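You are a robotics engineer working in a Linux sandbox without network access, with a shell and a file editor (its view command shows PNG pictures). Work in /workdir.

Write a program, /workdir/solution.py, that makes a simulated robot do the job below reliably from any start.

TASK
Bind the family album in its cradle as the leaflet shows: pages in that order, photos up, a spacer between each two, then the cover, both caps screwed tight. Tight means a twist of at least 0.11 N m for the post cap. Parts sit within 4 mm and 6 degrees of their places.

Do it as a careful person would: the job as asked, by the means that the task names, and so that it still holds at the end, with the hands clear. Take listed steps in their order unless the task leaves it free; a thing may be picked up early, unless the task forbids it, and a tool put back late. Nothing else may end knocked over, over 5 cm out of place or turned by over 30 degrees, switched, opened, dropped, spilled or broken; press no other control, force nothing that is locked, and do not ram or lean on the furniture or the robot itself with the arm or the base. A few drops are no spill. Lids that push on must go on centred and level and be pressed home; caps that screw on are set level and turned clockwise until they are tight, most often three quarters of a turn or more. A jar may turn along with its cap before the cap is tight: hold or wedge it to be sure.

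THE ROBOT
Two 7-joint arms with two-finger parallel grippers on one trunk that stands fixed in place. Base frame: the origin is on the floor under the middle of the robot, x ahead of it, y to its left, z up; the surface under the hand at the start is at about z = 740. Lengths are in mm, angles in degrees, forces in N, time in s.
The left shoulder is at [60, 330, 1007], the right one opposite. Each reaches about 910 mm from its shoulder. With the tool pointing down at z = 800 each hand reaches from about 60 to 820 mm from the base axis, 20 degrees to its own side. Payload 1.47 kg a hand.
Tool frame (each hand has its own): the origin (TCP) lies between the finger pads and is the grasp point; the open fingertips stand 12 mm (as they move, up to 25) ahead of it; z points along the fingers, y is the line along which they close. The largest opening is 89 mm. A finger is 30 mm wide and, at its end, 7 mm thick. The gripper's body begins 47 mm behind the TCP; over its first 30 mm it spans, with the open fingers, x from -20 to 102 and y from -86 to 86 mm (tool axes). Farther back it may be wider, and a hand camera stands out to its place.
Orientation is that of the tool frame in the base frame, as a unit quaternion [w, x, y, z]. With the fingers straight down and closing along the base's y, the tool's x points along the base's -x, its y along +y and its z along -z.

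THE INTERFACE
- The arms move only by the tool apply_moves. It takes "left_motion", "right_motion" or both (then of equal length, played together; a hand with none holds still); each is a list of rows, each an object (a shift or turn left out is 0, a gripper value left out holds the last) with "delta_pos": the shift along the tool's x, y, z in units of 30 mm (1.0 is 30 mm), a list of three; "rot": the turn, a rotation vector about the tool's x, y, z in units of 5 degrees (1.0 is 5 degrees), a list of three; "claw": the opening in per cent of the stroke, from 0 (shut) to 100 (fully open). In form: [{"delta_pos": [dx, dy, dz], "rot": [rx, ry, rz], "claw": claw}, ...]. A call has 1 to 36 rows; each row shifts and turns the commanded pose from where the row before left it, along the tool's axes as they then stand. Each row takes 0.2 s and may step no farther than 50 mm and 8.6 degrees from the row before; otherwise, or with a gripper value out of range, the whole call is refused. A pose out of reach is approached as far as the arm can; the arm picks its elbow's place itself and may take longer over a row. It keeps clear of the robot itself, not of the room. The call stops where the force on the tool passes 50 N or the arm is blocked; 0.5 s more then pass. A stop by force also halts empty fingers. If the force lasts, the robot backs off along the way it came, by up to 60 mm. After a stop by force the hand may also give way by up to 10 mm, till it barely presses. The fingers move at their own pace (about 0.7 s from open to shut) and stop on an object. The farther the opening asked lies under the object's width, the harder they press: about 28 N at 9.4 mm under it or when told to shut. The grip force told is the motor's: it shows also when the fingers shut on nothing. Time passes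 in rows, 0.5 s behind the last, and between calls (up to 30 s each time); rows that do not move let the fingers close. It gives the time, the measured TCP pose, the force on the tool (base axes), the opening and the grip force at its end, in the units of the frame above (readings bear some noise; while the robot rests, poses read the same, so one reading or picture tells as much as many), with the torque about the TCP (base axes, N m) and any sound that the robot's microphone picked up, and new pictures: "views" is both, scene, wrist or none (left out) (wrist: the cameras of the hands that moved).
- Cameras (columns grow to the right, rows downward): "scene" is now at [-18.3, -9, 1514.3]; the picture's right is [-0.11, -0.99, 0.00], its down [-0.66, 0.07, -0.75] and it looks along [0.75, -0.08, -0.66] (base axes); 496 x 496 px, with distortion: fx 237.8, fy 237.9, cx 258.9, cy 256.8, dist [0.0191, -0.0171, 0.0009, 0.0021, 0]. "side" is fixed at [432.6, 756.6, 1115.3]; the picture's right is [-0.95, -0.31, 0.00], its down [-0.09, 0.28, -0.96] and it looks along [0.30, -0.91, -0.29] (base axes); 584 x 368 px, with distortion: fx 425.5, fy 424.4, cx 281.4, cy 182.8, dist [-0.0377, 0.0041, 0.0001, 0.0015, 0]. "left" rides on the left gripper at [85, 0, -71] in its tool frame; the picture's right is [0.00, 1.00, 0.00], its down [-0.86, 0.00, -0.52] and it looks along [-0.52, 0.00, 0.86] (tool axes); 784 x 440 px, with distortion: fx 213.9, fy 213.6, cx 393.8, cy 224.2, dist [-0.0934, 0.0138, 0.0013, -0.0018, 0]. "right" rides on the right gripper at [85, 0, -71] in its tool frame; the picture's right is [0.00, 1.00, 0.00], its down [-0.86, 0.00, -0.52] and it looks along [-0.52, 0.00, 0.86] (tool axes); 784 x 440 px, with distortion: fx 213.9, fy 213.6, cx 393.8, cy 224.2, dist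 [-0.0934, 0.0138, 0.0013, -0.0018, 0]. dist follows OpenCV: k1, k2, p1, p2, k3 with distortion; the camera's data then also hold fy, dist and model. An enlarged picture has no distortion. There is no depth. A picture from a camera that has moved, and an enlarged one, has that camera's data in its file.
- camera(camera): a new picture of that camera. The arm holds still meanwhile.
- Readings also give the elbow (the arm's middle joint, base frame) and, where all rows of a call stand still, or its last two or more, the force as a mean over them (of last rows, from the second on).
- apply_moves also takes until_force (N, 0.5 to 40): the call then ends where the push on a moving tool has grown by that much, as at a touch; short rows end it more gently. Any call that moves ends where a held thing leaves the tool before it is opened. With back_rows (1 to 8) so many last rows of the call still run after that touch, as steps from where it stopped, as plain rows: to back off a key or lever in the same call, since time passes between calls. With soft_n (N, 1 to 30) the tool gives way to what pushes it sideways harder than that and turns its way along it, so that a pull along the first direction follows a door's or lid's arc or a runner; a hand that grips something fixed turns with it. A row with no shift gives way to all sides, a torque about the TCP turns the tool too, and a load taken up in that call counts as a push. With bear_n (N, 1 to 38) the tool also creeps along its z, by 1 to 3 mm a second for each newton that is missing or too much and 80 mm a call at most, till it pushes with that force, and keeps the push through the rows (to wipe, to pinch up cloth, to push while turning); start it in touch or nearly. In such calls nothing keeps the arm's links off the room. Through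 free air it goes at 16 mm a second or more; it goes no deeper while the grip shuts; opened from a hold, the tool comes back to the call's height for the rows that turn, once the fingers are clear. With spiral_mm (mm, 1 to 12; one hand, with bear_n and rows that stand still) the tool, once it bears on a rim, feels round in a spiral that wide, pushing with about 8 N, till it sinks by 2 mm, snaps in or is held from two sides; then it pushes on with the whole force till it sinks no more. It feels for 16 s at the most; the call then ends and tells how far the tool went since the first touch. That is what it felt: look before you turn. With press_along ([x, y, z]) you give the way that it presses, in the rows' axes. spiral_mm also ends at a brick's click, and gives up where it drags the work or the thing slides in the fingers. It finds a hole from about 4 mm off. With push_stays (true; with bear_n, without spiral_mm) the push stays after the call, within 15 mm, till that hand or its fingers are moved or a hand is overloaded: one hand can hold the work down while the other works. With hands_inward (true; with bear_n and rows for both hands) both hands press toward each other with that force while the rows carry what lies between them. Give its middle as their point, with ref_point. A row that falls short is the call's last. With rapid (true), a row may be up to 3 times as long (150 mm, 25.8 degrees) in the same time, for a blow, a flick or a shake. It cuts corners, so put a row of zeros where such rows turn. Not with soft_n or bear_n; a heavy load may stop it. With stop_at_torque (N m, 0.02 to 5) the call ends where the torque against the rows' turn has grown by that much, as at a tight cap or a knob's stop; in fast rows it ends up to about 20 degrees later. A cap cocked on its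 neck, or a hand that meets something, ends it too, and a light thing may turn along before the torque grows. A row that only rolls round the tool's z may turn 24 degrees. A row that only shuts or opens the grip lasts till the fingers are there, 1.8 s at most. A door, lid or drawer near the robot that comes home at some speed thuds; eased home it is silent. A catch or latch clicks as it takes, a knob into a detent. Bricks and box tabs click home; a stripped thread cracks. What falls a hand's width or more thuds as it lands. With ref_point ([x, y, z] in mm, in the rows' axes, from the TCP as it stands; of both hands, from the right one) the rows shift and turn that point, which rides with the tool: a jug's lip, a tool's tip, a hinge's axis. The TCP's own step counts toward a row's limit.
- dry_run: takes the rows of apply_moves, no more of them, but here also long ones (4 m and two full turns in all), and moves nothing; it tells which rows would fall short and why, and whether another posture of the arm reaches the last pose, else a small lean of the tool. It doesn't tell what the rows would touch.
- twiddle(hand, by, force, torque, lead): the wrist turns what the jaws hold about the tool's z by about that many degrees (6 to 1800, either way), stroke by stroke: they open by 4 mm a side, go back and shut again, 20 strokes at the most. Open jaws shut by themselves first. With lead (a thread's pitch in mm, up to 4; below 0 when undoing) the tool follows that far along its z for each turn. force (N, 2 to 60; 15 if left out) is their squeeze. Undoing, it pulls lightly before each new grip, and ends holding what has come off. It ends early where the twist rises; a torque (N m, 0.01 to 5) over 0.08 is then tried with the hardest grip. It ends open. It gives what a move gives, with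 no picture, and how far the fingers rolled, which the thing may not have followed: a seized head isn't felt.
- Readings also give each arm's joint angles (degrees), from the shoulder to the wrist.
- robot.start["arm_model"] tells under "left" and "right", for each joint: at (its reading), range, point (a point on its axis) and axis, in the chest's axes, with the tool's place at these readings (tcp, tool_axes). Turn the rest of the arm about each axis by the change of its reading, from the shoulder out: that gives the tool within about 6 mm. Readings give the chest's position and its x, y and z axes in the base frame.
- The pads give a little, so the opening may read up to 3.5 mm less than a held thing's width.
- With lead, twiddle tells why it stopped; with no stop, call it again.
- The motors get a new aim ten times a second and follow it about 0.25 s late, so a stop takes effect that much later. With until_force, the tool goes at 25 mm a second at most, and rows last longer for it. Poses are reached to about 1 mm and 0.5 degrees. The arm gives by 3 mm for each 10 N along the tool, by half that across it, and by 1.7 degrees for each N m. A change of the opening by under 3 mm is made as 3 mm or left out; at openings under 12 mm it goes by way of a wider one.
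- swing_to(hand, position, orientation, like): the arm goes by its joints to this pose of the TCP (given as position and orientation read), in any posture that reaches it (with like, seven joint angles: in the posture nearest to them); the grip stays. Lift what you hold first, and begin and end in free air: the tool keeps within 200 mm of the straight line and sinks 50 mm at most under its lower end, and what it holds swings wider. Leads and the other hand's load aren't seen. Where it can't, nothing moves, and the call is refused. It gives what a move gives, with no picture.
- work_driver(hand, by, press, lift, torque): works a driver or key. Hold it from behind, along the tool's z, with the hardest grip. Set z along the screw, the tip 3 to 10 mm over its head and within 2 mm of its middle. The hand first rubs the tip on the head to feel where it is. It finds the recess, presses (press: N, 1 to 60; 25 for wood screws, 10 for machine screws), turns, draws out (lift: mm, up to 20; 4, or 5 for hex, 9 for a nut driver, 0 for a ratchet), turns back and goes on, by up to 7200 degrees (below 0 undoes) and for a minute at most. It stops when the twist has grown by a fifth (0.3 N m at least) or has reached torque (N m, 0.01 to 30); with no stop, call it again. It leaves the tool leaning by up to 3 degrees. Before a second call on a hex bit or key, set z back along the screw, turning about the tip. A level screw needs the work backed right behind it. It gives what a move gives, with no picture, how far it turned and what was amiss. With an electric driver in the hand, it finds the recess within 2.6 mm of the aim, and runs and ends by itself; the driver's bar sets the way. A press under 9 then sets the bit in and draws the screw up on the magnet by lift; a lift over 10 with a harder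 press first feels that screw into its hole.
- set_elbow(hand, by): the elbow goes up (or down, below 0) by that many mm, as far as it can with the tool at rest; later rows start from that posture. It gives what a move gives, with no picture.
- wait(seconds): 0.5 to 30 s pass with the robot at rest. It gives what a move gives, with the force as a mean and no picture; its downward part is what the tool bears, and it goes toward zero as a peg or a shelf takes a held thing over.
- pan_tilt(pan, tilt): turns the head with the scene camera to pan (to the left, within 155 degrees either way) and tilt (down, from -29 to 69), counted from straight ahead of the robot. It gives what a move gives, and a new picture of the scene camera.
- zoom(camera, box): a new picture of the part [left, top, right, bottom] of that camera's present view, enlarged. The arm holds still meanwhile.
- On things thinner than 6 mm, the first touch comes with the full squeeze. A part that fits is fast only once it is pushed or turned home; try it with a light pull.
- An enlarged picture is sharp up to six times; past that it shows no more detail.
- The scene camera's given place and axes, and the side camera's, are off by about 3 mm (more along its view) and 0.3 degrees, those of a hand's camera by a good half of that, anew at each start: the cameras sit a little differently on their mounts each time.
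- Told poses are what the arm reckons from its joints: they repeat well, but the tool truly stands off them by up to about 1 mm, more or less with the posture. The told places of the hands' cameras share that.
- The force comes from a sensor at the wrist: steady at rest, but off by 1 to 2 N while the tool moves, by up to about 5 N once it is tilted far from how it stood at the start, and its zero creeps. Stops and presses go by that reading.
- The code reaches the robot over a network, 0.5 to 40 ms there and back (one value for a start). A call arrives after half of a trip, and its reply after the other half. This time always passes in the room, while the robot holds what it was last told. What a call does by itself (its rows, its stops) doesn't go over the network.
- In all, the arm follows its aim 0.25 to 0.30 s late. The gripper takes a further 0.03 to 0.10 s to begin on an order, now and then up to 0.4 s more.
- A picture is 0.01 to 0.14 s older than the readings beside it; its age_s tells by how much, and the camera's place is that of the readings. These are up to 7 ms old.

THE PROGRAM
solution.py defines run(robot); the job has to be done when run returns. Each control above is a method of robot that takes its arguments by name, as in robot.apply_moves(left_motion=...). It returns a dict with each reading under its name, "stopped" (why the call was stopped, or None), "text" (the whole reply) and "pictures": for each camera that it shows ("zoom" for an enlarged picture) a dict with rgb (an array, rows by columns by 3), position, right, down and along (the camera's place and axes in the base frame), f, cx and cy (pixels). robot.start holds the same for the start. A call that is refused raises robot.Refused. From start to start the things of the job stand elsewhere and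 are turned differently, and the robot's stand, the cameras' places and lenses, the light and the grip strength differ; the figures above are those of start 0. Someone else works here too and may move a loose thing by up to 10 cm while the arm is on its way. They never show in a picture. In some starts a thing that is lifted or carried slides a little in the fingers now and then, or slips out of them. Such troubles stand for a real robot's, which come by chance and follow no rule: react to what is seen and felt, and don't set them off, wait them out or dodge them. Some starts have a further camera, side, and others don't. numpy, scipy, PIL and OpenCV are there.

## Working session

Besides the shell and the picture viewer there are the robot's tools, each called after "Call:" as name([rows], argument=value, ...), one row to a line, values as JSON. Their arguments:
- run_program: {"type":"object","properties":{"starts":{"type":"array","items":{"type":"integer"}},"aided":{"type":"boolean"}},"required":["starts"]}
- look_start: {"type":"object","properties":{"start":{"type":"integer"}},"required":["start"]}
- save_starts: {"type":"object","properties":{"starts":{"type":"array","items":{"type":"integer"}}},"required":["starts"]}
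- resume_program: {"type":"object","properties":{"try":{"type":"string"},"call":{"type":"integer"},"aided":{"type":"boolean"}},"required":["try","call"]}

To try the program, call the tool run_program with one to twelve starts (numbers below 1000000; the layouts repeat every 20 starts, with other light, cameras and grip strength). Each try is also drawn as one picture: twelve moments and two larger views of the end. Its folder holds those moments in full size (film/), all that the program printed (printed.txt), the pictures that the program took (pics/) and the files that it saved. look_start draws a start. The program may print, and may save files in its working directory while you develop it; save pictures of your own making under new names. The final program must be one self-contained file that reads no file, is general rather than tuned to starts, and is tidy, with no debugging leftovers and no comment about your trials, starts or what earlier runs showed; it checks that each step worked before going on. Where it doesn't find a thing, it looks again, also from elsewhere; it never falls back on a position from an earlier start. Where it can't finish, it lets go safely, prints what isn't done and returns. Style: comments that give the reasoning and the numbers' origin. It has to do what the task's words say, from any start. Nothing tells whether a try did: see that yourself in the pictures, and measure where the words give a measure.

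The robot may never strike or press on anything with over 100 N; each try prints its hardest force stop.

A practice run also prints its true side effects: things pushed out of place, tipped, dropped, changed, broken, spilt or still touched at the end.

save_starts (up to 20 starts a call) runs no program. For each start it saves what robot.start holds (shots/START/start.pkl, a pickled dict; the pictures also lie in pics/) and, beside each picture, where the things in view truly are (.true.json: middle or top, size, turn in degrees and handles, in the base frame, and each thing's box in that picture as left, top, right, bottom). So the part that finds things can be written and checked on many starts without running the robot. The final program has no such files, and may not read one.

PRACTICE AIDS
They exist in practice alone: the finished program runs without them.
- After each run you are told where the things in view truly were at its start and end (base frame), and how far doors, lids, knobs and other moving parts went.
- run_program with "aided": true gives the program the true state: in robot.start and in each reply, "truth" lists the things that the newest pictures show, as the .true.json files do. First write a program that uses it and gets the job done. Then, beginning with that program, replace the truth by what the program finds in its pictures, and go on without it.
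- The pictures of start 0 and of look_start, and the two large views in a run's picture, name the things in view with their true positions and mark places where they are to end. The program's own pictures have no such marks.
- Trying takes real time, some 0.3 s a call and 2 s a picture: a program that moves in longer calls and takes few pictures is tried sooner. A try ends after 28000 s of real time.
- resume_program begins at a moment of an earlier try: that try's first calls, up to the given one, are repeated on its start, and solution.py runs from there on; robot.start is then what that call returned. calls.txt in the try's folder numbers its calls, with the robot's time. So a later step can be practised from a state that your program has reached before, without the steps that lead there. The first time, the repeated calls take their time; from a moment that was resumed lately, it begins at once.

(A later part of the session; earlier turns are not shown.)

```bash
cd /workdir; cat src/a_geom.py src/b_robot.py
```

```text
"""Bind the family album: four pages with spacers between them, the cover, two caps.

The right hand lifts each sheet out of the rack from above and passes it to the left
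hand, which lays it over the posts from the robot's side (the rack leaves no room for
a level right hand).  The right hand's camera lines holes and posts up meanwhile.
The left hand sets the spacers and the caps under its own camera.

Lengths are in mm and angles in degrees, in the base frame unless said otherwise.
"""
import copy
import itertools

import cv2
import numpy as np
from scipy.optimize import linear_sum_assignment, minimize
from scipy.spatial.transform import Rotation

X, Y, Z = np.eye(3)


class Trouble(Exception):
    """A step did not work."""


class Lost(Trouble):
    """A part is no longer in the fingers."""


# ---------------------------------------------------------------- geometry

def unit(v):
    return v / np.linalg.norm(v, axis=-1, keepdims=True)


def turn(axis, degrees):
    return Rotation.from_rotvec(unit(np.asarray(axis, float)) * np.radians(degrees)).as_matrix()


def heading(v):
    return np.degrees(np.arctan2(v[1], v[0]))


def level(degrees):
    """The level unit vector with this heading."""
    return turn(Z, degrees) @ X


def axes(x, z):
    return np.column_stack([x, np.cross(z, x), z])


class Pose:
    """A place and an orientation.  `a @ b` chains poses or maps points."""

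    def __init__(self, p, R=np.eye(3)):
        self.p, self.R = np.array(p, float), np.array(R, float)

    def __matmul__(self, other):
        if isinstance(other, Pose):
            return Pose(self.p + self.R @ other.p, self.R @ other.R)
        return np.asarray(other, float) @ self.R.T + self.p

    def inverse(self):
        return Pose(-self.R.T @ self.p, self.R.T)

    def shifted(self, by):
        return Pose(self.p + by, self.R)

    def at_height(self, z):
        return Pose([self.p[0], self.p[1], z], self.R)

    def backed(self, by):
        """Moved back along its own z."""
        return self.shifted(-by * self.R[:, 2])

    def turned(self, axis, degrees, about=None):
        about = self.p if about is None else about
        R = turn(axis, degrees)
        return Pose(about + R @ (self.p - about), R @ self.R)

    def twist_to(self, other):
        """The rotation vector (degrees, own axes) that leads to the other orientation."""
        return Rotation.from_matrix(self.R.T @ other.R).as_rotvec(degrees=True)

    def toward(self, other, share):
        R = Rotation.from_rotvec(self.twist_to(other) * share, degrees=True).as_matrix()
        return Pose(self.p + (other.p - self.p) * share, self.R @ R)

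    def gap(self, other):
        return np.linalg.norm(other.p - self.p), np.linalg.norm(self.twist_to(other))


def downward(camera_heading, lean=0):
    """Fingers down, the camera on the given side, the tips swung that way by `lean`."""
    x = level(camera_heading)
    return turn(np.cross(x, Z), lean) @ axes(x, -Z)


# ---------------------------------------------------------------- the robot

# Link lengths, read off robot.start["arm_model"] with all joints at zero: (along, across).
UPPER_ARM, FOREARM, WRIST = (293.0, 52.5), (342.5, 77.5), (247.0, 76.0)
FULL_STRETCH = 645   # shoulder to wrist; the straight arm spans 648.8
EASY_STRETCH = 628   # up to here the elbow is bent enough to follow rows well
STROKE = 89.0        # the largest opening
TIP = 24.0           # nearly shut fingertips stand this far ahead of the TCP
ROW_TIME = 0.2
LENS = np.array([85.0, 0, -71])   # a hand's camera in the tool frame; it looks 31 degrees inward


class Hand:
    """One arm with its gripper.  Rows are relative, so it keeps the commanded pose."""

    def __init__(self, cell, name):
        self.cell, self.name = cell, name
        self.side = 1 if name == "right" else -1
        model = cell.state["arm_model"][name]
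        self.low, self.high = np.array(model["range"]).T
        self.shoulder = np.array(cell.state["chest position"]) + model["point"][0]
        self.aim = self.pose
        self.mount_error = np.zeros(3)   # of its camera, in the tool's axes

    def read(self, what):
        return np.array(self.cell.state[f"{self.name}_{what}"], float)

    @property
    def pose(self):
        w, x, y, z = self.read("orientation")
        return Pose(self.read("position"), Rotation.from_quat([x, y, z, w]).as_matrix())

    @property
    def width(self):
        return float(self.read("width"))

    def stretch(self, pose):
        """The least distance from shoulder to wrist with which a pose can be held."""
        d = pose.backed(WRIST[0]).p - self.shoulder
        along = d @ pose.R[:, 2]
        return np.hypot(along, np.sqrt(d @ d - along ** 2) - WRIST[1])

    def least_lean(self, *pose_makers):
        """The least lean with which all these poses (functions of it) are in easy reach."""
        leans = range(0, 37, 2)
        stretch = [max(self.stretch(make(lean)) for make in pose_makers) for lean in leans]
        return leans[np.argmin(np.maximum(stretch, EASY_STRETCH))]

    def azimuth(self, point):
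        return heading(point - self.shoulder)

    def postures(self, pose):
        """All joint sets that reach a pose, with elbow and wrist places.

        The last joint fixes the wrist.  The forearm then has to be square to the sixth
        axis and at a known angle to the line from the shoulder, which leaves two ways.
        """
        def dot(a, b):
            return (a * b).sum(-1, keepdims=True)

        def angle(a, b, about):
            return np.arctan2(dot(np.cross(a, b), about), dot(a, b))

        x, y, z = pose.R.T
        q7 = np.radians(np.arange(-174, 175, 3.0))[:, None]
        c, s = np.cos(q7 * self.side), np.sin(q7 * self.side)
        x6, y6 = s * y - c * x, -s * x - c * y
        wrist = pose.p - WRIST[0] * z + WRIST[1] * x6
        span = np.linalg.norm(wrist - self.shoulder, axis=1, keepdims=True)
        line = (wrist - self.shoulder) / span
        upper, fore = np.hypot(*UPPER_ARM), np.hypot(*FOREARM)
        found = []
        with np.errstate(invalid="ignore"):
            cone = (np.arccos((fore ** 2 + span ** 2 - upper ** 2) / (2 * fore * span))
                    + np.arctan2(FOREARM[1], FOREARM[0]))
            a, b = dot(line, z), dot(line, x6)
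            for way, flip in itertools.product((1, -1), repeat=2):
                q6 = -np.arctan2(b, a) - way * np.arccos(np.cos(cone) / np.hypot(a, b))
                z5 = np.cos(q6) * z - np.sin(q6) * x6
                x4 = np.cos(cone) * unit(z5 - dot(z5, line) * line) - np.sin(cone) * line
                y4 = np.cross(z5, x4)
                elbow = wrist - FOREARM[0] * z5 + FOREARM[1] * x4
                up = unit(elbow - self.shoulder)
                z3 = (UPPER_ARM[0] * up - UPPER_ARM[1] * np.cross(y4, up)) / upper
                q1 = np.arctan2(flip * z3[:, 1:2], flip * z3[:, :1])
                y2 = np.hstack([-np.sin(q1), np.cos(q1), 0 * q1])
                q = np.degrees(np.hstack([
                    self.side * q1, flip * np.arccos(z3[:, 2:]), self.side * angle(y2, y4, z3),
                    angle(z3, z5, y4) % (2 * np.pi), self.side * angle(y4, y6, z5),
                    (q6 + np.pi) % (2 * np.pi) - np.pi, q7]))
                found.append(np.hstack([q, elbow])[((q > self.low) & (q < self.high)).all(1)])
        found = np.vstack(found)
        return found[:, :7], found[:, 7:]

    def swing(self, pose):
        """Go by the joints, into the plainest posture: elbow up, joints off their ends."""
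        q, elbow = self.postures(pose)
        if not len(q):
            raise Trouble(f"the {self.name} hand cannot reach {pose.p.round()}")
        room = np.minimum(q - self.low, self.high - q).min(1)
        # A sixth joint below zero would hang the wrist under a level tool.
        merit = np.minimum(room, 45) + elbow[:, 2] / 5 - np.abs(q[:, 2]) / 4 - 200 * (q[:, 5] < 10)
        x, y, z, w = Rotation.from_matrix(pose.R).as_quat()
        reply = self.cell.call("swing_to", hand=self.name, position=pose.p.tolist(),
                               orientation=[w, x, y, z], like=q[np.argmax(merit)].tolist())
        self.arrive(pose, reply["stopped"])

    def move(self, *poses, speed=200, spin=40, width=None, **stops):
        """Go straight through the poses (mm/s, degrees/s).  With a stop condition,
        tell whether it was met; any other stop is trouble."""
        rows, last = [], self.aim
        for goal in poses:
            far, round_ = last.gap(goal)
            count = max(1, int(np.ceil(max(far / speed, round_ / spin) / ROW_TIME - 0.01)))
            start = last
            for i in range(count):
                step = start.toward(goal, (i + 1) / count)
                row = {"delta_pos": (last.R.T @ (step.p - last.p) / 30).tolist(),
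                       "rot": (last.twist_to(step) / 5).tolist()}
                if width is not None:
                    row["claw"] = min(100, 100 * width / STROKE)
                rows.append((row, step))
                last = step
        for first in range(0, len(rows), 36):
            part = rows[first:first + 36]
            motion = {f"{self.name}_motion": [row for row, _ in part]}
            stopped = self.cell.call("apply_moves", **motion, **stops)["stopped"]
            if stopped and stops and "asked" in stopped:
                self.aim = self.pose
                return True
            self.arrive(part[-1][1], stopped)
        return False

    def arrive(self, goal, stopped):
        far, round_ = self.pose.gap(goal)
        if stopped or far > 4 or round_ > 3:
            self.aim = self.pose
            raise Trouble(f"the {self.name} hand did not get to {goal.p.round()}: "
                          f"{stopped or f'{far:.0f} mm and {round_:.0f} degrees short'}")
        self.aim = goal

    def grip(self, width):
        self.move(self.aim, width=width)

    def rise(self, z):
        """Go up to a height, and in toward the shoulder where the reach asks for it."""
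        goal = self.aim.at_height(max(z, self.aim.p[2]))
        for _ in range(30):
            if self.stretch(goal) > EASY_STRETCH:
                goal = goal.shifted(-10 * level(self.azimuth(goal.p)))
        self.move(goal)


def tones(rgb):
    """Brightness and two colour ratios, as logarithms: contrasts then hold in any light."""
    r, g, b = np.moveaxis(np.log(rgb.astype(np.float32) + 16), -1, 0)
    return np.dstack([(r + g + b) / 3, r - g, g - b])


class View:
    """A picture with its camera's geometry."""

    def __init__(self, picture, camera):
        self.rgb, self.camera = picture["rgb"], camera
        self.tones = tones(self.rgb)
        self.pose = Pose(picture["position"],
                         np.column_stack([picture[k] for k in ("right", "down", "along")]))
        self.f = np.array([picture["f"], picture.get("fy", picture["f"])])
        self.centre = np.array([picture["cx"], picture["cy"]])
        self.dist = picture.get("dist")

    def project(self, points):
        q = (np.asarray(points, float) - self.pose.p) @ self.pose.R
        xy = q[..., :2] / np.maximum(q[..., 2:], 1)
        if self.dist is not None:
            # Only used to aim a zoom, so the radial terms are enough.
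            r2 = np.minimum((xy ** 2).sum(-1, keepdims=True), 5)
            xy = xy * (1 + self.dist[0] * r2 + self.dist[1] * r2 ** 2)
        return self.centre + self.f * xy

    def scale(self, point):
        """Pixels to the mm at a point."""
        return self.f[0] / max((point - self.pose.p) @ self.pose.R[:, 2], 1)


class Cell:
    """The robot with its latest readings and its cameras."""

    def __init__(self, robot):
        self.robot, self.state = robot, dict(robot.start)
        self.left, self.right = Hand(self, "left"), Hand(self, "right")
        self.hands = {"left": self.left, "right": self.right}
        self.cameras = {name: View(shot, name) for name, shot in robot.start["pictures"].items()}
        self.mounts = {name: hand.pose.inverse() @ self.cameras[name].pose
                       for name, hand in self.hands.items()}

    def call(self, control, **arguments):
        try:
            reply = getattr(self.robot, control)(**arguments)
        except self.robot.Refused as why:
            raise Trouble(f"{control} was refused: {why}") from None
        self.state.update(reply)
        return reply

    def turn_head(self, point):
        d = point - self.cameras["scene"].pose.p
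        tilt = np.degrees(np.arctan2(-d[2], np.hypot(d[0], d[1])))
        reply = self.call("pan_tilt", pan=float(heading(d)), tilt=float(min(tilt, 68)))
        self.cameras["scene"] = View(reply["pictures"]["scene"], "scene")

    def look(self, camera, points, margin):
        """An enlarged picture that holds the points and a margin round them."""
        whole = self.cameras[camera]
        if camera in self.hands:
            whole.pose = self.hands[camera].pose @ self.mounts[camera]
        ring = margin * np.array([level(a) for a in range(0, 360, 45)])
        pixels = whole.project((np.reshape(points, (-1, 1, 3)) + ring).reshape(-1, 3))
        size = np.array(whole.rgb.shape[1::-1])
        low, high = np.clip(pixels.min(0), 0, size), np.clip(pixels.max(0), 0, size)
        half = np.maximum(high - low, size / 6) / 2   # pictures are sharp up to six times
        middle = np.clip((low + high) / 2, half, size - half)
        box = np.round([*(middle - half), *(middle + half)]).astype(int).tolist()
        view = View(self.call("zoom", camera=camera, box=box)["pictures"]["zoom"], camera)
        if camera in self.hands:
            hand = self.hands[camera]
            view.pose = view.pose.shifted(hand.pose.R @ hand.mount_error)
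        return view
```

```bash
cd /workdir; cat src/c_see.py src/d_things.py
```

```text
# ---------------------------------------------------------------- outlines in pictures

class Outline:
    """Points on the rim of a flat face (z = 0), their outward directions, and the
    thickness of what lies under the face.  `shade` weighs brightness against colour:
    it is low for things whose glints and lit walls would draw false rims."""

    def __init__(self, *parts, thickness=0.0, shade=1.0):
        self.rim, self.out = (np.vstack(column) for column in zip(*parts))
        self.thickness, self.shade = thickness, shade

    def silhouette(self, view, pose):
        """Where a wall faces the camera, its foot stands out instead of the rim."""
        eye = pose.inverse() @ view.pose.p
        facing = ((eye - self.rim) * self.out).sum(1) > 0
        return self.rim - self.thickness * np.outer(facing == (eye[2] > 0), Z)


def edge(start, end, count):
    """A straight rim with the inside on its left."""
    start, end = np.array([*start, 0.0]), np.array([*end, 0.0])
    share = (np.arange(count)[:, None] + 0.5) / count
    return start + share * (end - start), np.tile(np.cross(unit(end - start), Z), (count, 1))


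def box(x, y, counts):
    corners = [(-x, -y), (x, -y), (x, y), (-x, y), (-x, -y)]
    return [edge(corners[i], corners[i + 1], counts[i % 2]) for i in range(4)]


def ring(x, y, radius, count):
    """A round rim; a radius below zero makes it a hole's."""
    out = np.array([level(a) for a in np.arange(count) * 360 / count])
    return np.array([x, y, 0]) + radius * out, out


def spread(most, step):
    count = np.ceil(most / step)
    return np.arange(-count, count + 1) * step


def scan(view, outline, pose, reach, step, turns=(0,), tint=None, plane=np.eye(3), count=1, apart=20):
    """Try an outline at all shifts and turns within a plane.  Gives the best (score, pose)
    pairs; the score, 0 to 1, is the contrast across the rim where the inside has the tint."""
    scale = view.scale(pose.p)
    image = cv2.GaussianBlur(view.tones, (0, 0), max(0.6, 0.3 * step * scale))
    likeness = np.ones(image.shape[:2]) if tint is None else tint(image)
    image = np.dstack([image, likeness]).astype(np.float32)
    lens = np.array([[view.f[0], 0, view.centre[0]], [0, view.f[1], view.centre[1]], [0, 0, 1]])
    half = np.ceil(np.ones(2) * reach / step).astype(int)
    first = -step * plane[:, :2] @ half
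    weights = np.array([[outline.shade ** 2, 1.0, 1, 0]])

    def seen(point):
        """The picture at this point of the outline, for every shift."""
        grid = np.column_stack([step * plane[:, :2], point + first - view.pose.p])
        return cv2.warpPerspective(image, lens @ view.pose.R.T @ grid, tuple(2 * half + 1),
                                   flags=cv2.INTER_LINEAR | cv2.WARP_INVERSE_MAP,
                                   borderMode=cv2.BORDER_REPLICATE)

    scores = np.zeros((len(turns), *(2 * half[::-1] + 1)), np.float32)
    for score, angle in zip(scores, turns):
        turned = pose.turned(plane[:, 2], angle)
        rim, out = turned @ outline.silhouette(view, turned), outline.out @ turned.R.T
        across = unit(np.cross(rim - view.pose.p, np.cross(turned.R[:, 2], out)))
        across *= np.sign((across * out).sum(1, keepdims=True)) * max(step, 1.5 / scale)
        for inner, outer in zip(rim - across, rim + across):
            inside = seen(inner)
            contrast = cv2.transform((inside - seen(outer)) ** 2, weights)
            score += inside[..., 3] * contrast / (contrast + 0.04) / len(rim)
    best, found = scores.max(0), []
    rows, columns = np.indices(best.shape)
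    for _ in range(count):
        row, column = np.unravel_index(np.argmax(best), best.shape)
        turned = pose.turned(plane[:, 2], turns[np.argmax(scores[:, row, column])])
        found.append((float(best[row, column]),
                      turned.shifted(first + step * plane[:, :2] @ [column, row])))
        best[np.hypot(rows - row, columns - column) * step < apart] = 0
    return found


def refine(view, outline, pose, slack, band):
    """Pull an outline onto the edges that lie within `band` mm of it.  `slack` tells how
    far it may go along and about its own axes (mm, degrees; 0 fixes).  Gives the pose
    and the share of the rim that has an edge."""
    image = cv2.GaussianBlur(view.tones, (0, 0), 0.8) * np.float32([outline.shade, 1, 1])
    scale = view.scale(pose.p)
    slack, amount = np.array(slack, float), np.zeros(6)

    def placed(amount):
        x = amount * slack
        return pose @ Pose(x[:3], Rotation.from_rotvec(x[3:], degrees=True).as_matrix())

    for window in np.geomspace(max(band * scale, 2), 1.5, 8):
        now = placed(amount)
        rim = outline.silhouette(view, now)
        pixels = view.project(now @ rim)
        along = unit(view.project(now @ (rim + 0.1 * np.cross(Z, outline.out))) - pixels)
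        normal = along[:, ::-1] * [1, -1]
        offsets = np.arange(-2 * window - 1, 2 * window + 1, 0.25)
        line = (pixels[:, None] + offsets[:, None] * normal[:, None]).astype(np.float32)
        profile = cv2.remap(image, line, None, cv2.INTER_CUBIC, borderMode=cv2.BORDER_REPLICATE)
        slope = np.linalg.norm(profile[:, 4:] - profile[:, :-4], axis=2)
        offsets = offsets[2:-2]
        peak = (slope >= np.roll(slope, 1, 1)) & (slope >= np.roll(slope, -1, 1))
        peak[:, [0, -1]] = False
        # Faint edges count little, and so do far ones.
        merit = peak * slope / (slope + 0.03) * np.exp(-0.5 * (offsets / window) ** 2)
        miss, weight = offsets[merit.argmax(1)], merit.max(1) ** 2
        moves = np.column_stack([
            ((view.project(placed(amount + 1e-3 * e) @ rim) - pixels) * normal).sum(1) / 1e-3
            for e in np.eye(6)])
        amount += np.linalg.solve(moves.T @ (weight[:, None] * moves) + np.eye(6),
                                  moves.T @ (weight * miss) - amount)
    return placed(amount), float((merit.max(1) > 0.3).mean())


# ---------------------------------------------------------------- the things

# Heights: the table's is given; the others are measured up from it on the parts.
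TABLE = 740.0
BACK_TOP = TABLE + 48
POST_TIP = TABLE + 75
SHOULDER = POST_TIP - 7      # the 5 mm thread ends on the 6 mm shaft
RACK_TOP = TABLE + 190
RAIL_TOP = TABLE + 15
TRAY_FLOOR = TABLE + 5
PAGE, COVER, SPACER, CAP_HEIGHT = 2.0, 3.0, 3.0, 11.0   # thicknesses
SPACER_WIDTH, CAP_WIDTH = 22.0, 20.0
PAIR = np.array([[-40.0, 0, 0], [40, 0, 0]])            # posts, and holes, about their middle

# A sheet's frame: origin in the middle of the photo side, x from the holes to the free
# end, z out of the photos.  Its holes' frame has x along them, like the posts' frame.
SHEET_CORNERS = np.array([[x, y, 0.0] for x in (-90, 90) for y in (-65, 65)])
SHEET_HOLES = Pose([-78, 0, 0], axes(Y, Z))


def sheet_end(depth, count):
    """The free end of a sheet, with so much of both sides."""
    return Outline(edge((90 - depth, -65), (90, -65), count), edge((90, -65), (90, 65), 12),
                   edge((90, 65), (90 - depth, 65), count), thickness=PAGE, shade=0.6)


def holes(count):
    return [ring(x, 0, -4, count) for x in PAIR[:, 0]]


SHEET = Outline(*box(90, 65, (14, 10)), thickness=PAGE)
HOLES = Outline(*holes(16), thickness=PAGE)
BOUND_END = Outline(*holes(16), edge((65, -30), (65, 12), 6), edge((65, 12), (-65, 12), 12),
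                    edge((-65, 12), (-65, -30), 6), thickness=PAGE)
STRIP = Outline(*box(65, 11, (8, 3)), thickness=SPACER)
HOLED_STRIP = Outline(*box(65, 11, (16, 8)), *holes(16), thickness=SPACER)
CAP = Outline(ring(0, 0, CAP_WIDTH / 2, 32), thickness=CAP_HEIGHT - 1)
TRAY = Outline(*box(100, 100, (8, 8)), thickness=15)
LEAFLET = Outline(*box(210, 148.5, (8, 6)))   # an A3 board
ENDPAPER = Outline(*box(59, 75, (6, 7)))      # on the album's back; its middle is 89.5 from the posts


def tinted(colour, brightness, ratios):
    """How like a colour each pixel is, given how far brightness and ratios may stray."""
    spread = np.array([brightness, ratios, ratios])
    return lambda image: 1 / (1 + (((image - colour) / spread) ** 2).sum(-1) ** 2)


WHITE = tinted((5.5, 0.02, 0.08), 0.8, 0.17)
GREY = tinted((4.7, 0.11, 0.1), 0.55, 0.18)
BRASS = tinted((4.9, 0.3, 0.95), 2.0, 0.42)


def colour_at(view, points):
    pixels = view.project(points).astype(np.float32)[None]
    return np.median(cv2.remap(view.tones, pixels, None, cv2.INTER_LINEAR)[0], axis=0)


def sheet_colour(view, pose):
    """The colour of the margin at the free end, which no photo covers."""
    return colour_at(view, pose @ [[86, y, 0] for y in range(-56, 57, 8)])


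def brass_only(view, point, size):
    """The view with small brass things white and all else black.  Brass is yellower
    than any page, or else glints; both count from the surroundings' median colour."""
    around = tones(cv2.medianBlur(view.rgb, min(2 * int(size * view.scale(point) / 2) + 1, 201)))
    lead = view.tones - around
    yellow = lead[..., 2] / np.maximum(0.9 - around[..., 2], 0.3)
    glint = lead[..., 0] / np.clip(5.5 - around[..., 0], 0.25, 0.7)
    share = np.clip((np.maximum(yellow, 0) + np.maximum(glint, 0) - 0.2) / 0.6, 0, 1)
    bare = copy.copy(view)
    bare.tones = share[..., None] * np.float32([0.5, 0, 0])
    return bare


def post_outline(view, spine, posts, lowest):
    """The posts' silhouette, drawn in the plane of their tips: each slice of a post is
    a disc there, shifted toward the camera's foot."""
    eye = spine.inverse() @ view.pose.p
    slices = [(0, 1.7), (0.9, 2.65)] + [(d, 2.65 if d < 7 else 3) for d in np.arange(2, lowest, 0.5)]
    parts = []
    for post in posts:
        toward = unit((eye - post) * [1, 1, 0])
        discs = [((eye + (post - depth * Z - eye) * eye[2] / (eye[2] + depth)) * [1, 1, 0],
                  radius * eye[2] / (eye[2] + depth)) for depth, radius in slices]
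        centres, radii = (np.array(column) for column in zip(*discs))
        out = np.array([turn(Z, a) @ -toward for a in np.linspace(-80, 80, 11)])
        outermost = np.argmax(out @ centres.T + radii, axis=1)
        parts.append((centres[outermost] + radii[outermost, None] * out, out))
        for side in (np.cross(Z, toward), np.cross(toward, Z)):
            down = np.linspace(2, len(slices) - 1, 4).astype(int)
            parts.append((centres[down] + radii[down, None] * side, np.tile(side, (4, 1))))
    return Outline(*parts)


def standing(x, y, lean=3):
    """A sheet in the rack, holes down, facing the robot and leaning back."""
    return Pose([x, y, RACK_TOP - 90], turn(Y, lean) @ axes(Z, -X))


def read_leaflet(view, pose):
    """The colours of the pages in the order of the steps, then the cover's.

    The steps fill a grid of panels, 101.5 by 86 mm; 2, 4, 6 and 8 each show a page.
    Its bare margin beside the holes runs from (-70, 85) to (-79, 64) in panel 2."""
    margin = np.linspace([-70, 85, 0], [-79, 64, 0], 9)
    margin = np.vstack([margin + dx * X for dx in (-2, 0, 2)])
    pages = [margin + [203 * column, -86 * row, 0] for row in (0, 1) for column in (0, 1)]
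    cover = np.linspace([125, -85, 0], [175, -85, 0], 9)   # in the last panel, from above
    return [colour_at(view, pose @ points) for points in pages + [cover]]


def find_posts(view, guess, reach, stack_top, posts=PAIR):
    """The posts' frame (at their tips, x from the near to the far one), or None.
    A single post tells neither the turn nor the depth."""
    view, visible = brass_only(view, guess.p, 18), min(POST_TIP - stack_top, 12)
    both = len(posts) - 1
    for reach, step, turns in ((reach, 1.2, both * reach / 3), (2, 0.5, both * 1.5)):
        score, guess = scan(view, post_outline(view, guess, posts, visible), guess, reach, step,
                            spread(turns, step), lambda image: 2 * image[..., 0])[0]
    pose, share = refine(view, post_outline(view, guess, posts, visible), guess,
                         (2, 2, 2 * both, 0, 0, 2 * both), 0.8)
    DBG(score, share, pose)
    return pose if score > 0.4 and share > 0.6 else None


def locate(view, outline, guess, reach, turns, step, slack, tint=None, plane=np.eye(3), least=0.5):
    """The pose of a thing within `reach` mm and `turns` degrees of a guess, or None."""
    size = np.linalg.norm(outline.rim, axis=1).max()
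    score, pose = scan(view, outline, guess, reach, step, spread(turns, np.degrees(step / size)),
                       tint, plane)[0]
    pose, share = refine(view, outline, pose, slack, 1.5 * step)
    DBG(_sys._getframe(1).f_code.co_name, score, share, pose, 'moved', guess.inverse() @ pose)
    return pose if score > least and share > 0.6 else None
```

```bash
cd /workdir; cat src/e_job.py src/dev.py; cat off.py
```

```text
# ---------------------------------------------------------------- holds

LAY_TILT = 9   # free end up, so that the lower finger (12.5 thick) clears the stack

# The left hand holds a sheet by its near edge, on the bare part beside the small photo.
# Its tip lies deep enough for the sheet to balance on that finger and on its bound end.
SIDE_GRIP = Pose([45, -31, 0], turn(Z, -12) @ axes(-X, Y)).backed(TIP)
HANDOVER = Pose([513, -20, TABLE + 295], axes(Z, Y))   # upright between the arms, over all else
CARRY_HEIGHT = RACK_TOP + 15


def top_grip(slant):
    """The right hand's hold on a sheet's free end: 20 mm deep, beside the photos."""
    return Pose([70 + slant ** 2 / 125, -25, 0], turn(Z, -slant) @ axes(Y, -X)).backed(TIP)


def lowest(tool, grip):
    return (tool @ grip.inverse() @ SHEET_CORNERS)[:, 2].min()


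def plan_draw(hand, sheet):
    """How to draw a sheet: the hold, and the tool's poses at the grip, out of the slot
    and over the rack.  Where the arm is too short to lift it straight up, the hold
    slants, the sheet is tipped forward, and it turns in its plane as it rises."""
    plans = []
    for tip, slant in itertools.product((0, 1.5, 3), (0, 12, -12, 25, -25)):
        grip = top_grip(slant)
        tipped = sheet.turned(sheet.R[:, 1], -tip, sheet @ [-90, 0, 0])
        up, across, normal = tipped.R.T
        hold = tipped @ grip
        free = hold.shifted(34 * up)   # the slots are 26 deep
        for swing, shift in itertools.product((0, 30, -30, 60, -60, 80, -80), (0, 50, -50, 100, -100)):
            out = free.turned(normal, -swing).shifted(shift * across)
            out = out.shifted((CARRY_HEIGHT - lowest(out, grip)) / up[2] * up)
            path = [free.toward(out, share) for share in np.linspace(0, 1, 7)]
            if (abs(slant + swing) > 95 or out.p[2] < RACK_TOP + 70
                    or min(lowest(pose, grip) for pose in path) < TABLE + 41):
                continue
            strain = max(hand.stretch(pose) for pose in path + [hold]) - EASY_STRETCH + 8
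            cost = 3 * max(strain, 0) + 3 * tip + abs(slant) / 3 + abs(swing) / 8 + abs(shift) / 25
            plans.append((cost, grip, hold, free, out))
    return min(plans, key=lambda plan: plan[0])[1:]


def eye_at(point, R):
    """The tool pose that puts its camera at a point."""
    return Pose(point - R @ LENS, R)


def overhead(hand, point, height):
    """The tool pose from which its camera looks straight down on a point."""
    return eye_at(point + height * Z, downward(hand.azimuth(point), 31))


def pinch(point, camera_heading, lean, ahead=0):
    """Fingers down with their lowest corner at the point's height, and the middle of
    their 32 mm wide ends `ahead` of it."""
    middle = point + ahead * level(camera_heading) + 15 * np.sin(np.radians(lean)) * Z
    return Pose(middle, downward(camera_heading, lean)).backed(TIP)


def upright(pose, z):
    return Pose([*pose.p[:2], z], turn(Z, heading(pose.R[:, 0])))


class Sheet:
    def __init__(self, name, colour, thickness):
        self.name, self.thickness = name, thickness
        self.tint = tinted(colour, 0.7, 0.22)
        self.near_tint = tinted(colour, 1.0, 0.3)   # a hand's camera has a cast of its own
        self.pose = None                            # in the rack


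# ---------------------------------------------------------------- the job

class Job:
    def __init__(self, robot):
        self.cell = Cell(robot)
        self.left, self.right = self.cell.left, self.cell.right
        self.sheets = []          # those still in the rack
        self.spine = None         # the posts' frame
        self.stack_top = BACK_TOP
        self.supplies = None      # where the spacers were last seen

    # ------------------------------------------------------------ finding

    def park(self, hand):
        """Out to the side, where the arm is in the way of neither the other nor the head."""
        rest = Pose([330, -480 * hand.side, TABLE + 360], downward(0))
        if hand.aim.gap(rest)[0] > 5:
            hand.rise(TABLE + 320)
            hand.swing(rest)

    def overviews(self):
        """Pictures of the whole table, each from another place."""
        table = [[400, -520, TABLE], [400, 540, TABLE], [1100, -400, TABLE + 270], [1100, 400, TABLE + 270]]
        self.park(self.left)
        self.park(self.right)
        for aside in (0, 200):
            self.cell.turn_head(np.array([650, aside, TABLE + 60]))
            yield self.cell.look("scene", table, aside)
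        for hand in (self.right, self.left):
            hand.swing(Pose([400, -150 * hand.side, TABLE + 400], downward(0, 55)))
            yield self.cell.look(hand.name, table, 0)
            self.park(hand)

    def seek(self, what, finder):
        for view in self.overviews():
            found = finder(view)
            if found is not None:
                return found
        raise Trouble(f"{what} cannot be seen")

    def see_leaflet(self, view):
        guess = Pose([900, 0, TABLE + 131], turn(Y, 30) @ axes(-Y, -X))   # it leans back by 30 degrees
        score, pose = scan(view, LEAFLET, guess, 320, 8, spread(36, 3), WHITE)[0]
        view = self.cell.look(view.camera, pose @ LEAFLET.rim, 30)
        pose, share = refine(view, LEAFLET, pose, (8, 8, 8, 2, 1, 3), 10)
        DBG(score, share)
        return read_leaflet(view, pose) if score > 0.65 and share > 0.6 else None

    def see_endpaper(self, view):
        return locate(view, ENDPAPER, Pose([620, 0, BACK_TOP]), 320, 30, 4, (5, 5, 0, 0, 0, 4), WHITE, least=0.65)

    def see_rack(self, view):
        """The clearest sheet gives the rack's line; each one is then sought along it."""
        outline = sheet_end(28, 4)
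        score, first = max((scan(view, outline, standing(580, -280), 280, 4, spread(40, 4), sheet.tint)[0]
                            for sheet in self.sheets), key=lambda found: found[0])
        line = turn(Z, heading(first.R[:, 1]) - 90)
        view = self.cell.look(view.camera, [first @ [90, 0, 0] + x * line[:, 0] for x in (-130, 130)], 90)
        found = [scan(view, outline, first, (200, 14), 2, spread(4, 2), sheet.tint, line)[0]
                 for sheet in self.sheets]
        DBG(score, [round(f[0], 2) for f in found])
        if found[0][0] < 0.45:
            return None
        for sheet, (score, pose) in zip(self.sheets, found):
            sheet.pose = pose if score > 0.45 else None
        return True

    def see_spacer(self, view):
        score, pose = scan(view, STRIP, Pose([620, 300, RAIL_TOP + SPACER]), 280, 3, spread(90, 4), GREY)[0]
        DBG(score, pose)
        return pose.p if score > 0.4 else None

    def calibrate(self, hand, paper):
        """A hand's camera sits up to 4 mm off its told place.  Seen at three rolls of
        the wrist, the endpaper seems to circle by that error; its height gives the rest."""
        def pose(lean, roll=0):
            return Pose(paper.p, downward(hand.azimuth(paper.p), lean) @ turn(Z, roll)).backed(65)

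        lean = hand.least_lean(pose)
        hand.move(pose(lean).at_height(TABLE + 280).shifted([-80, 0, 0]), width=STROKE)
        rows, seen = [[0, 0, 10, 0, 0, 0]], [[10 * BACK_TOP]]
        for roll in (0, 75, -75):
            hand.move(pose(lean, roll))
            view = self.cell.look(hand.name, paper @ ENDPAPER.rim, 20)
            found = locate(view, ENDPAPER, paper, 18, 2, 2, (5, 5, 5, 0, 0, 3), WHITE)
            if found is None:
                raise Trouble("the album has moved")
            rows.append(np.hstack([np.eye(3), -hand.pose.R]))
            seen.append(found.p)
        solution, misfit = np.linalg.lstsq(np.vstack(rows), np.concatenate(seen), rcond=None)[:2]
        DBG(solution, np.vstack(rows) @ solution - np.concatenate(seen))
        if misfit[0] > 4:
            raise Trouble("the album has moved")
        hand.mount_error += solution[3:]
        hand.move(pose(lean))
        self.park(hand)
        return upright(Pose(solution[:3], found.R), BACK_TOP)

    def get_ready(self):
        colours = self.seek("the leaflet", self.see_leaflet)
        self.sheets = [Sheet(f"page {i + 1}", colour, PAGE) for i, colour in enumerate(colours[:4])]
        self.sheets.append(Sheet("the cover", colours[4], COVER))
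        paper = self.seek("the album's back", self.see_endpaper)
        for hand in (self.left, self.right):
            paper = self.calibrate(hand, paper)
        self.spine = paper @ Pose([0, 89.5, POST_TIP - BACK_TOP])

    # ------------------------------------------------------------ sheets

    def draw_sheet(self, sheet):
        """Take a sheet out of the rack with the right hand; gives the hold."""
        hand = self.right
        if sheet.pose is None:
            self.seek(sheet.name, self.see_rack)
        grip, hold, _, _ = plan_draw(hand, sheet.pose)
        # From 35 mm before the sheet the camera sees its face, and so its lean.
        lookout = (sheet.pose @ grip).shifted(75 * Z + 35 * sheet.pose.R[:, 2]).turned(sheet.pose.R[:, 1], -15)
        self.park(hand)
        hand.swing(lookout.shifted([-50, 0, 50]))
        hand.move(lookout, width=18)
        view = self.cell.look("right", sheet.pose @ SHEET_CORNERS, 35)
        guess, sheet.pose = sheet.pose, None
        score, guess = scan(view, sheet_end(60, 5), guess, 20, 1.5, spread(4, 1), sheet.near_tint)[0]
        pose, share = refine(view, sheet_end(130, 12), guess, (1.5, 4, 6, 3, 4, 0), 3)
        DBG(score, share, pose @ [90, 0, 0], np.degrees(np.arcsin(pose.R[2, 2])))
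        if score < 0.42 or share < 0.6:
            raise Trouble(f"{sheet.name} is not where it was seen")
        pose = pose.shifted((RACK_TOP - (pose @ [90, 0, 0])[2]) * Z - sheet.thickness / 2 * pose.R[:, 2])
        grip, hold, free, out = plan_draw(hand, pose)
        # The sheets lean back, so the gap behind may be the narrower: keep 2 mm forward.
        astride = Pose((pose @ grip).p + 2 * pose.R[:, 2], hold.R)
        hand.move(astride.shifted(32 * pose.R[:, 0]), speed=100)
        if hand.move(astride, until_force=5):
            raise Trouble(f"the fingers met something beside {sheet.name}")
        hand.move(hold, speed=30, width=8)
        hand.grip(0)
        self.check_hold(hand, sheet.thickness, sheet.name)
        hand.move(free, speed=50)
        hand.move(out, speed=100, spin=30)
        path = [out.toward(HANDOVER @ grip, share) for share in np.linspace(0.1, 1, 10)]
        hand.move(*[pose.shifted((CARRY_HEIGHT - lowest(pose, grip)) * Z) for pose in path])
        self.check_hold(hand, sheet.thickness, sheet.name)
        return grip

    def check_hold(self, hand, width, name):
        # The pads give, so the opening may read less than a thick thing's width.
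        if not max(width / 2, width - 4) < hand.width < width + 2:
            raise Lost(f"{name} is not in the {hand.name} hand")

    def pass_sheet(self, sheet, grip):
        """From the right hand to the left; gives the holes' frame in the left hand."""
        left, right = self.left, self.right
        pose = right.pose @ grip.inverse()
        self.park(left)
        left.swing((pose @ SIDE_GRIP).backed(75).shifted(180 * Y))
        view = self.cell.look("left", pose @ SHEET_CORNERS, 40)
        pose = locate(view, SHEET, pose, 36, 20, 3, (5, 5, 1, 0, 0, 4), sheet.near_tint, pose.R, 0.4)
        if pose is None:
            raise Trouble(f"{sheet.name} cannot be seen in the right hand")
        take = pose.backed(sheet.thickness / 2) @ SIDE_GRIP
        left.move(take.backed(75), width=30)
        left.move(take, speed=80)
        left.grip(0)
        self.check_hold(left, sheet.thickness, sheet.name)
        held = left.pose.inverse() @ pose @ SHEET_HOLES
        right.grip(30)
        right.move(right.aim.backed(40), right.aim.backed(40).shifted([-40, -170, -30]))
        return held

    def lay_sheet(self, sheet, held):
        left, right = self.left, self.right

        def holes_at(z, aside=0):
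            """The tool pose with the sheet's underside this high at the holes."""
            place = self.spine.at_height(z + sheet.thickness) @ Pose([0, aside, 0], turn(X, -LAY_TILT))
            return place @ held.inverse()

        def see_holes(view, reach, turns):
            guess = left.pose @ held
            found = locate(view, BOUND_END, guess, reach, turns, 1.5, (3, 3, 3, 0, 0, 3), sheet.near_tint, guess.R, 0.4)
            if found is None:
                raise Trouble(f"the holes of {sheet.name} cannot be seen")
            found, share = refine(view, HOLES, found, (1, 1, 2, 0, 0, 1), 1)
            DBG(share, guess.inverse() @ found)
            return left.pose.inverse() @ found

        beside = holes_at(POST_TIP + 25, -32)
        left.move(beside.at_height(TABLE + 270))
        left.move(beside)
        lookout = overhead(right, self.spine @ [0, -5, 0], 210)
        right.move(lookout.shifted(60 * Z), lookout, width=STROKE)
        view = self.cell.look("right", [self.spine @ PAIR, left.pose @ held @ PAIR], 25)
        spine = find_posts(view, self.spine.at_height(POST_TIP), 15, self.stack_top)
        if spine is None:
            raise Trouble("the posts cannot be seen")
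        self.spine = spine
        held = see_holes(view, 30, 14)
        for _ in range(4):
            left.move(holes_at(POST_TIP + 10), holes_at(POST_TIP + 4), speed=60)
            held = see_holes(self.cell.look("right", self.spine @ PAIR, 20), 12, 6)
            off = (left.pose @ held @ PAIR - self.spine @ PAIR)[:, :2]
            DBG(off.ravel())
            if np.abs(off).max() < 1.2:
                break
        else:
            raise Trouble(f"{sheet.name} does not stay over the posts")
        left.move(holes_at(self.stack_top + 2), speed=15)
        tag('down'); self.cell.look("right", self.spine @ PAIR, 20)
        left.grip(sheet.thickness + 3.5)
        tag('open'); self.cell.look("right", self.spine @ PAIR, 20)
        # Slide out under the free end: drawn back, the finger would let the sheet tip off a post.
        bound = left.pose @ held
        out = left.aim.shifted(-72 * bound.R[:, 1]).turned(bound.R[:, 0], 2, bound.p)
        left.move(out, speed=60)
        left.move(out.backed(70), out.backed(70).shifted([0, 60, 120]))
        view = self.cell.look("right", self.spine @ PAIR, 40)
        self.stack_top += sheet.thickness
        spine = find_posts(view, self.spine.at_height(POST_TIP), 8, self.stack_top)
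        lying = locate(view, BOUND_END, self.spine.at_height(self.stack_top), 6, 3, 1, (2, 2, 0, 0, 0, 2), sheet.near_tint)
        right.rise(TABLE + 300)

    def add_sheet(self):
        sheet = self.sheets[0]
        held = self.pass_sheet(sheet, self.draw_sheet(sheet))
        self.lay_sheet(sheet, held)
        self.sheets.pop(0)

    # ------------------------------------------------------------ spacers

    def add_spacer(self):
        hand = self.left
        self.park(self.right)
        if self.supplies is None:
            self.supplies = self.seek("a spacer", self.see_spacer)
        self.park(hand)
        hand.move(overhead(hand, self.supplies, 260), width=36)
        view = self.cell.look("left", self.supplies, 150)
        strip = locate(view, STRIP, Pose(self.supplies), 140, 90, 3, (3, 3, 0, 0, 0, 3), GREY)
        if strip is None:
            raise Trouble("no spacer can be seen")
        along = (heading(strip.R[:, 0]) + 90) % 180 - 90
        strip = Pose(strip.p, turn(Z, along))

        def grasp(lean):
            return pinch(strip.p - (SPACER + 3.5 + lean / 6) * Z, heading(strip.R[:, 0]), lean)

        lean = hand.least_lean(grasp, lambda lean: pinch(self.spine.p + 15 * Z, heading(self.spine.R[:, 0]), lean))
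        hand.move(grasp(lean).shifted([-20, 0, 45]))
        view = self.cell.look("left", strip @ STRIP.rim, 20)
        strip = locate(view, HOLED_STRIP, strip, 12, 4, 1.5, (3, 3, 2, 0, 0, 3), GREY)
        if strip is None:
            raise Trouble("the spacer has moved")
        strip = strip.at_height(RAIL_TOP + SPACER)
        hand.move(grasp(lean).shifted(14 * Z), speed=80)
        if hand.move(grasp(lean), until_force=4):
            raise Trouble("the fingers met something beside the spacer")
        hand.grip(0)
        self.check_hold(hand, SPACER_WIDTH, "the spacer")
        held = hand.pose.inverse() @ strip

        def strip_at(z, x=0, y=0):
            return self.spine.at_height(z + SPACER) @ Pose([x, y, 0]) @ held.inverse()

        def see_strip(reach):
            guess = hand.pose @ held
            view = self.cell.look("left", guess @ STRIP.rim, 12)
            found = locate(view, HOLED_STRIP, guess, (reach, 2), 0, 1, (3, 1, 3, 0, 4, 1), GREY, guess.R, 0.35)
            if found is None:
                raise Trouble("the spacer cannot be seen in the hand")
            return hand.pose.inverse() @ found

        hand.move(hand.aim.shifted(25 * Z), speed=60)
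        hand.rise(POST_TIP + 60)
        hand.move(strip_at(POST_TIP + 30, -60, 24))
        self.check_hold(hand, SPACER_WIDTH, "the spacer")
        spine = find_posts(self.cell.look("left", self.spine @ PAIR, 18), self.spine.at_height(POST_TIP), 12, self.stack_top)
        if spine is None:
            raise Trouble("the posts cannot be seen")
        self.spine = spine
        held = see_strip(10)
        for _ in range(4):
            hand.move(strip_at(POST_TIP + 12), strip_at(POST_TIP + 5), speed=80)
            held = see_strip(5)
            off = (hand.pose @ held @ PAIR - self.spine @ PAIR)[:, :2]
            DBG(off.ravel())
            if np.abs(off).max() < 1.2:
                break
        goal = strip_at(self.stack_top + 4.5 + lean / 6)
        touched = hand.move(goal, speed=15, until_force=3)
        DBG(touched, hand.pose.p - goal.p)
        hand.grip(SPACER_WIDTH + 5)
        hand.move(hand.aim.shifted(30 * Z), speed=80)
        self.stack_top += SPACER
        hand.move(strip_at(POST_TIP + 30, -60, 10), width=60)
        view = self.cell.look("left", self.spine @ STRIP.rim, 12)
        spine = find_posts(view, self.spine.at_height(POST_TIP), 8, self.stack_top)
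        lying = locate(view, STRIP, self.spine.at_height(self.stack_top), 6, 3, 1, (2, 2, 2, 0, 0, 2), GREY)


def run(robot):
    job = Job(robot)
    job.get_ready()
    for i in range(5):
        if 0 < i < 4:
            job.add_spacer()
        job.add_sheet()
    job.park(job.left)
    job.park(job.right)

# ---- development hooks
import pickle as _pk, sys as _sys
np.set_printoptions(precision=2,suppress=True,linewidth=170)
_N=[0]; _look=Cell.look; _call=Cell.call
def _look2(self,camera,points,margin):
    v=_look(self,camera,points,margin); _N[0]+=1
    tag='%03d_%s'%(_N[0],globals().get('TAG') or _sys._getframe(1).f_code.co_name); globals()['TAG']=None
    cv2.imwrite(tag+'.jpg',v.rgb[:,:,::-1],[1,95])
    _pk.dump(dict(pic=self.state['pictures']['zoom'],points=np.array(points),pose=(v.pose.p,v.pose.R),camera=camera,state={k:x for k,x in self.state.items() if k not in('pictures','arm_model','text')}),open(tag+'.pkl','wb'))
    v.tag=tag
    return v
Cell.look=_look2
_LOG=open('log.txt','w'); _C=[0]
def _call2(self,control,**a):
    _C[0]+=1
    r=_call(self,control,**a)
    h=a.get('hand') or ('left' if 'left_motion' in a else 'right' if 'right_motion' in a else None)
    if h:
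        s=self.state; f=_sys._getframe(1); names=[]
        while f and len(names)<3:
            if f.f_code.co_name not in('move','grip'): names.append('%s:%d'%(f.f_code.co_name,f.f_lineno))
            f=f.f_back
        _LOG.write('%d t%.0f %s %s p%s q%s F%s T%s w%.1f g%.0f %s %s %s\n'%(_C[0],s['time'],h[0],names[0]+'<'+names[1],s[h+'_position'],[round(x) for x in s[h+'_joint angles']],s[h+'_ft_force'],s[h+'_ft_torque'],s[h+'_width'],s[h+'_grasp_force'],('like%s'%[round(x) for x in a['like']]) if 'like' in a else '',r['stopped'] or '',{k:v for k,v in r.items() if 'sound' in k or 'hear' in k} or '')); _LOG.flush()
    return r
Cell.call=_call2
def tag(t): globals()['TAG']=t
def DBG(*a):
    f=_sys._getframe(1)
    _LOG.write('   #%d %s: %s\n'%(_N[0],f.f_code.co_name,' '.join('%.2f'%x if isinstance(x,(float,np.floating)) else ('p%s r%s'%(x.p,Rotation.from_matrix(x.R).as_rotvec(degrees=True).round(1)) if isinstance(x,Pose) else str(x)) for x in a))); _LOG.flush()
# offline helpers
import pickle,glob,sys
exec(open('/workdir/src/a_geom.py').read()); exec(open('/workdir/src/b_robot.py').read()); exec(open('/workdir/src/c_see.py').read()); exec(open('/workdir/src/x0.py').read().replace('TABLE=740.','').replace('def plan_pick','def old_plan').replace('def observer','def old_obs')); exec(open('/workdir/src/d_things.py').read()); exec(open('/workdir/src/tab.py').read())
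np.set_printoptions(precision=2,suppress=True,linewidth=170)
def ldv(f):
    d=pickle.load(open(f if f.endswith('.pkl') else glob.glob(f+'*.pkl')[0],'rb')); v=View(d['pic'],d['camera'])
    if 'pose' in d: v.pose=Pose(*d['pose'])
    pass; v.d=d; return v
def hp(v,h):
    s=v.d['state']; w,x,y,z=s[h+'_orientation']; return Pose(s[h+'_position'],Rotation.from_quat([x,y,z,w]).as_matrix())
def draw(v,polys=(),pts=(),sc=1,im=None):
    if im is None: im=cv2.resize(v.rgb[:,:,::-1],None,fx=sc,fy=sc,interpolation=cv2.INTER_CUBIC)
    for P in polys:
        cv2.polylines(im,[np.round(((v.project(P)+.5)*sc-.5)*16).astype(np.int32)],True,(0,255,0),1,cv2.LINE_AA,4)
    for p in pts:
        cv2.drawMarker(im,tuple(int(round(x)) for x in (v.project(p)+.5)*sc-.5),(255,0,255),cv2.MARKER_CROSS,9,1)
    return im
OUT=np.array([[-90,-65,0],[-90,65,0],[90,65,0],[90,-65,0.]])
def rectify(v,frame,ra,rb,res,grid=0):
    A,B=np.meshgrid(np.arange(ra[0],ra[1],res),np.arange(rb[1],rb[0],-res))
    uv=v.project(frame@np.stack([A,B,0*A],-1)).astype(np.float32)
    im=cv2.remap(v.rgb[:,:,::-1].copy(),uv[...,0],uv[...,1],cv2.INTER_CUBIC)
    if grid:
        ov=im.copy()
        for x in range(int(np.ceil(ra[0]/grid))*grid,int(ra[1]),grid):
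            c=int(round((x-ra[0])/res)); cv2.line(ov,(c,0),(c,im.shape[0]),(255,255,0),1)
            for q in(im,ov): cv2.putText(q,str(x),(c+1,10),0,0.33,(0,255,255),1)
        for x in range(int(np.ceil(rb[0]/grid))*grid,int(rb[1]),grid):
            c=int(round((rb[1]-x)/res)); cv2.line(ov,(0,c),(im.shape[1],c),(255,255,0),1)
            for q in(im,ov): cv2.putText(q,str(x),(1,c-1),0,0.33,(0,255,255),1)
        im=cv2.addWeighted(im,0.7,ov,0.3,0)
    return im
def tru(run,name):
    T=pickle.load(open(run+'/T.pkl','rb')); return sorted([t for t in T if t['name']==name],key=lambda t:t['centre'])
def hcat(ims):
    h=max(i.shape[0] for i in ims); return np.hstack([cv2.copyMakeBorder(i,0,h-i.shape[0],0,2,0) for i in ims])
def vcat(ims):
    w=max(i.shape[1] for i in ims); return np.vstack([cv2.copyMakeBorder(i,0,2,0,w-i.shape[1],0) for i in ims])
def DBG(*a): print('[%s]'%' '.join('%.2f'%x for x in a),end='')
```

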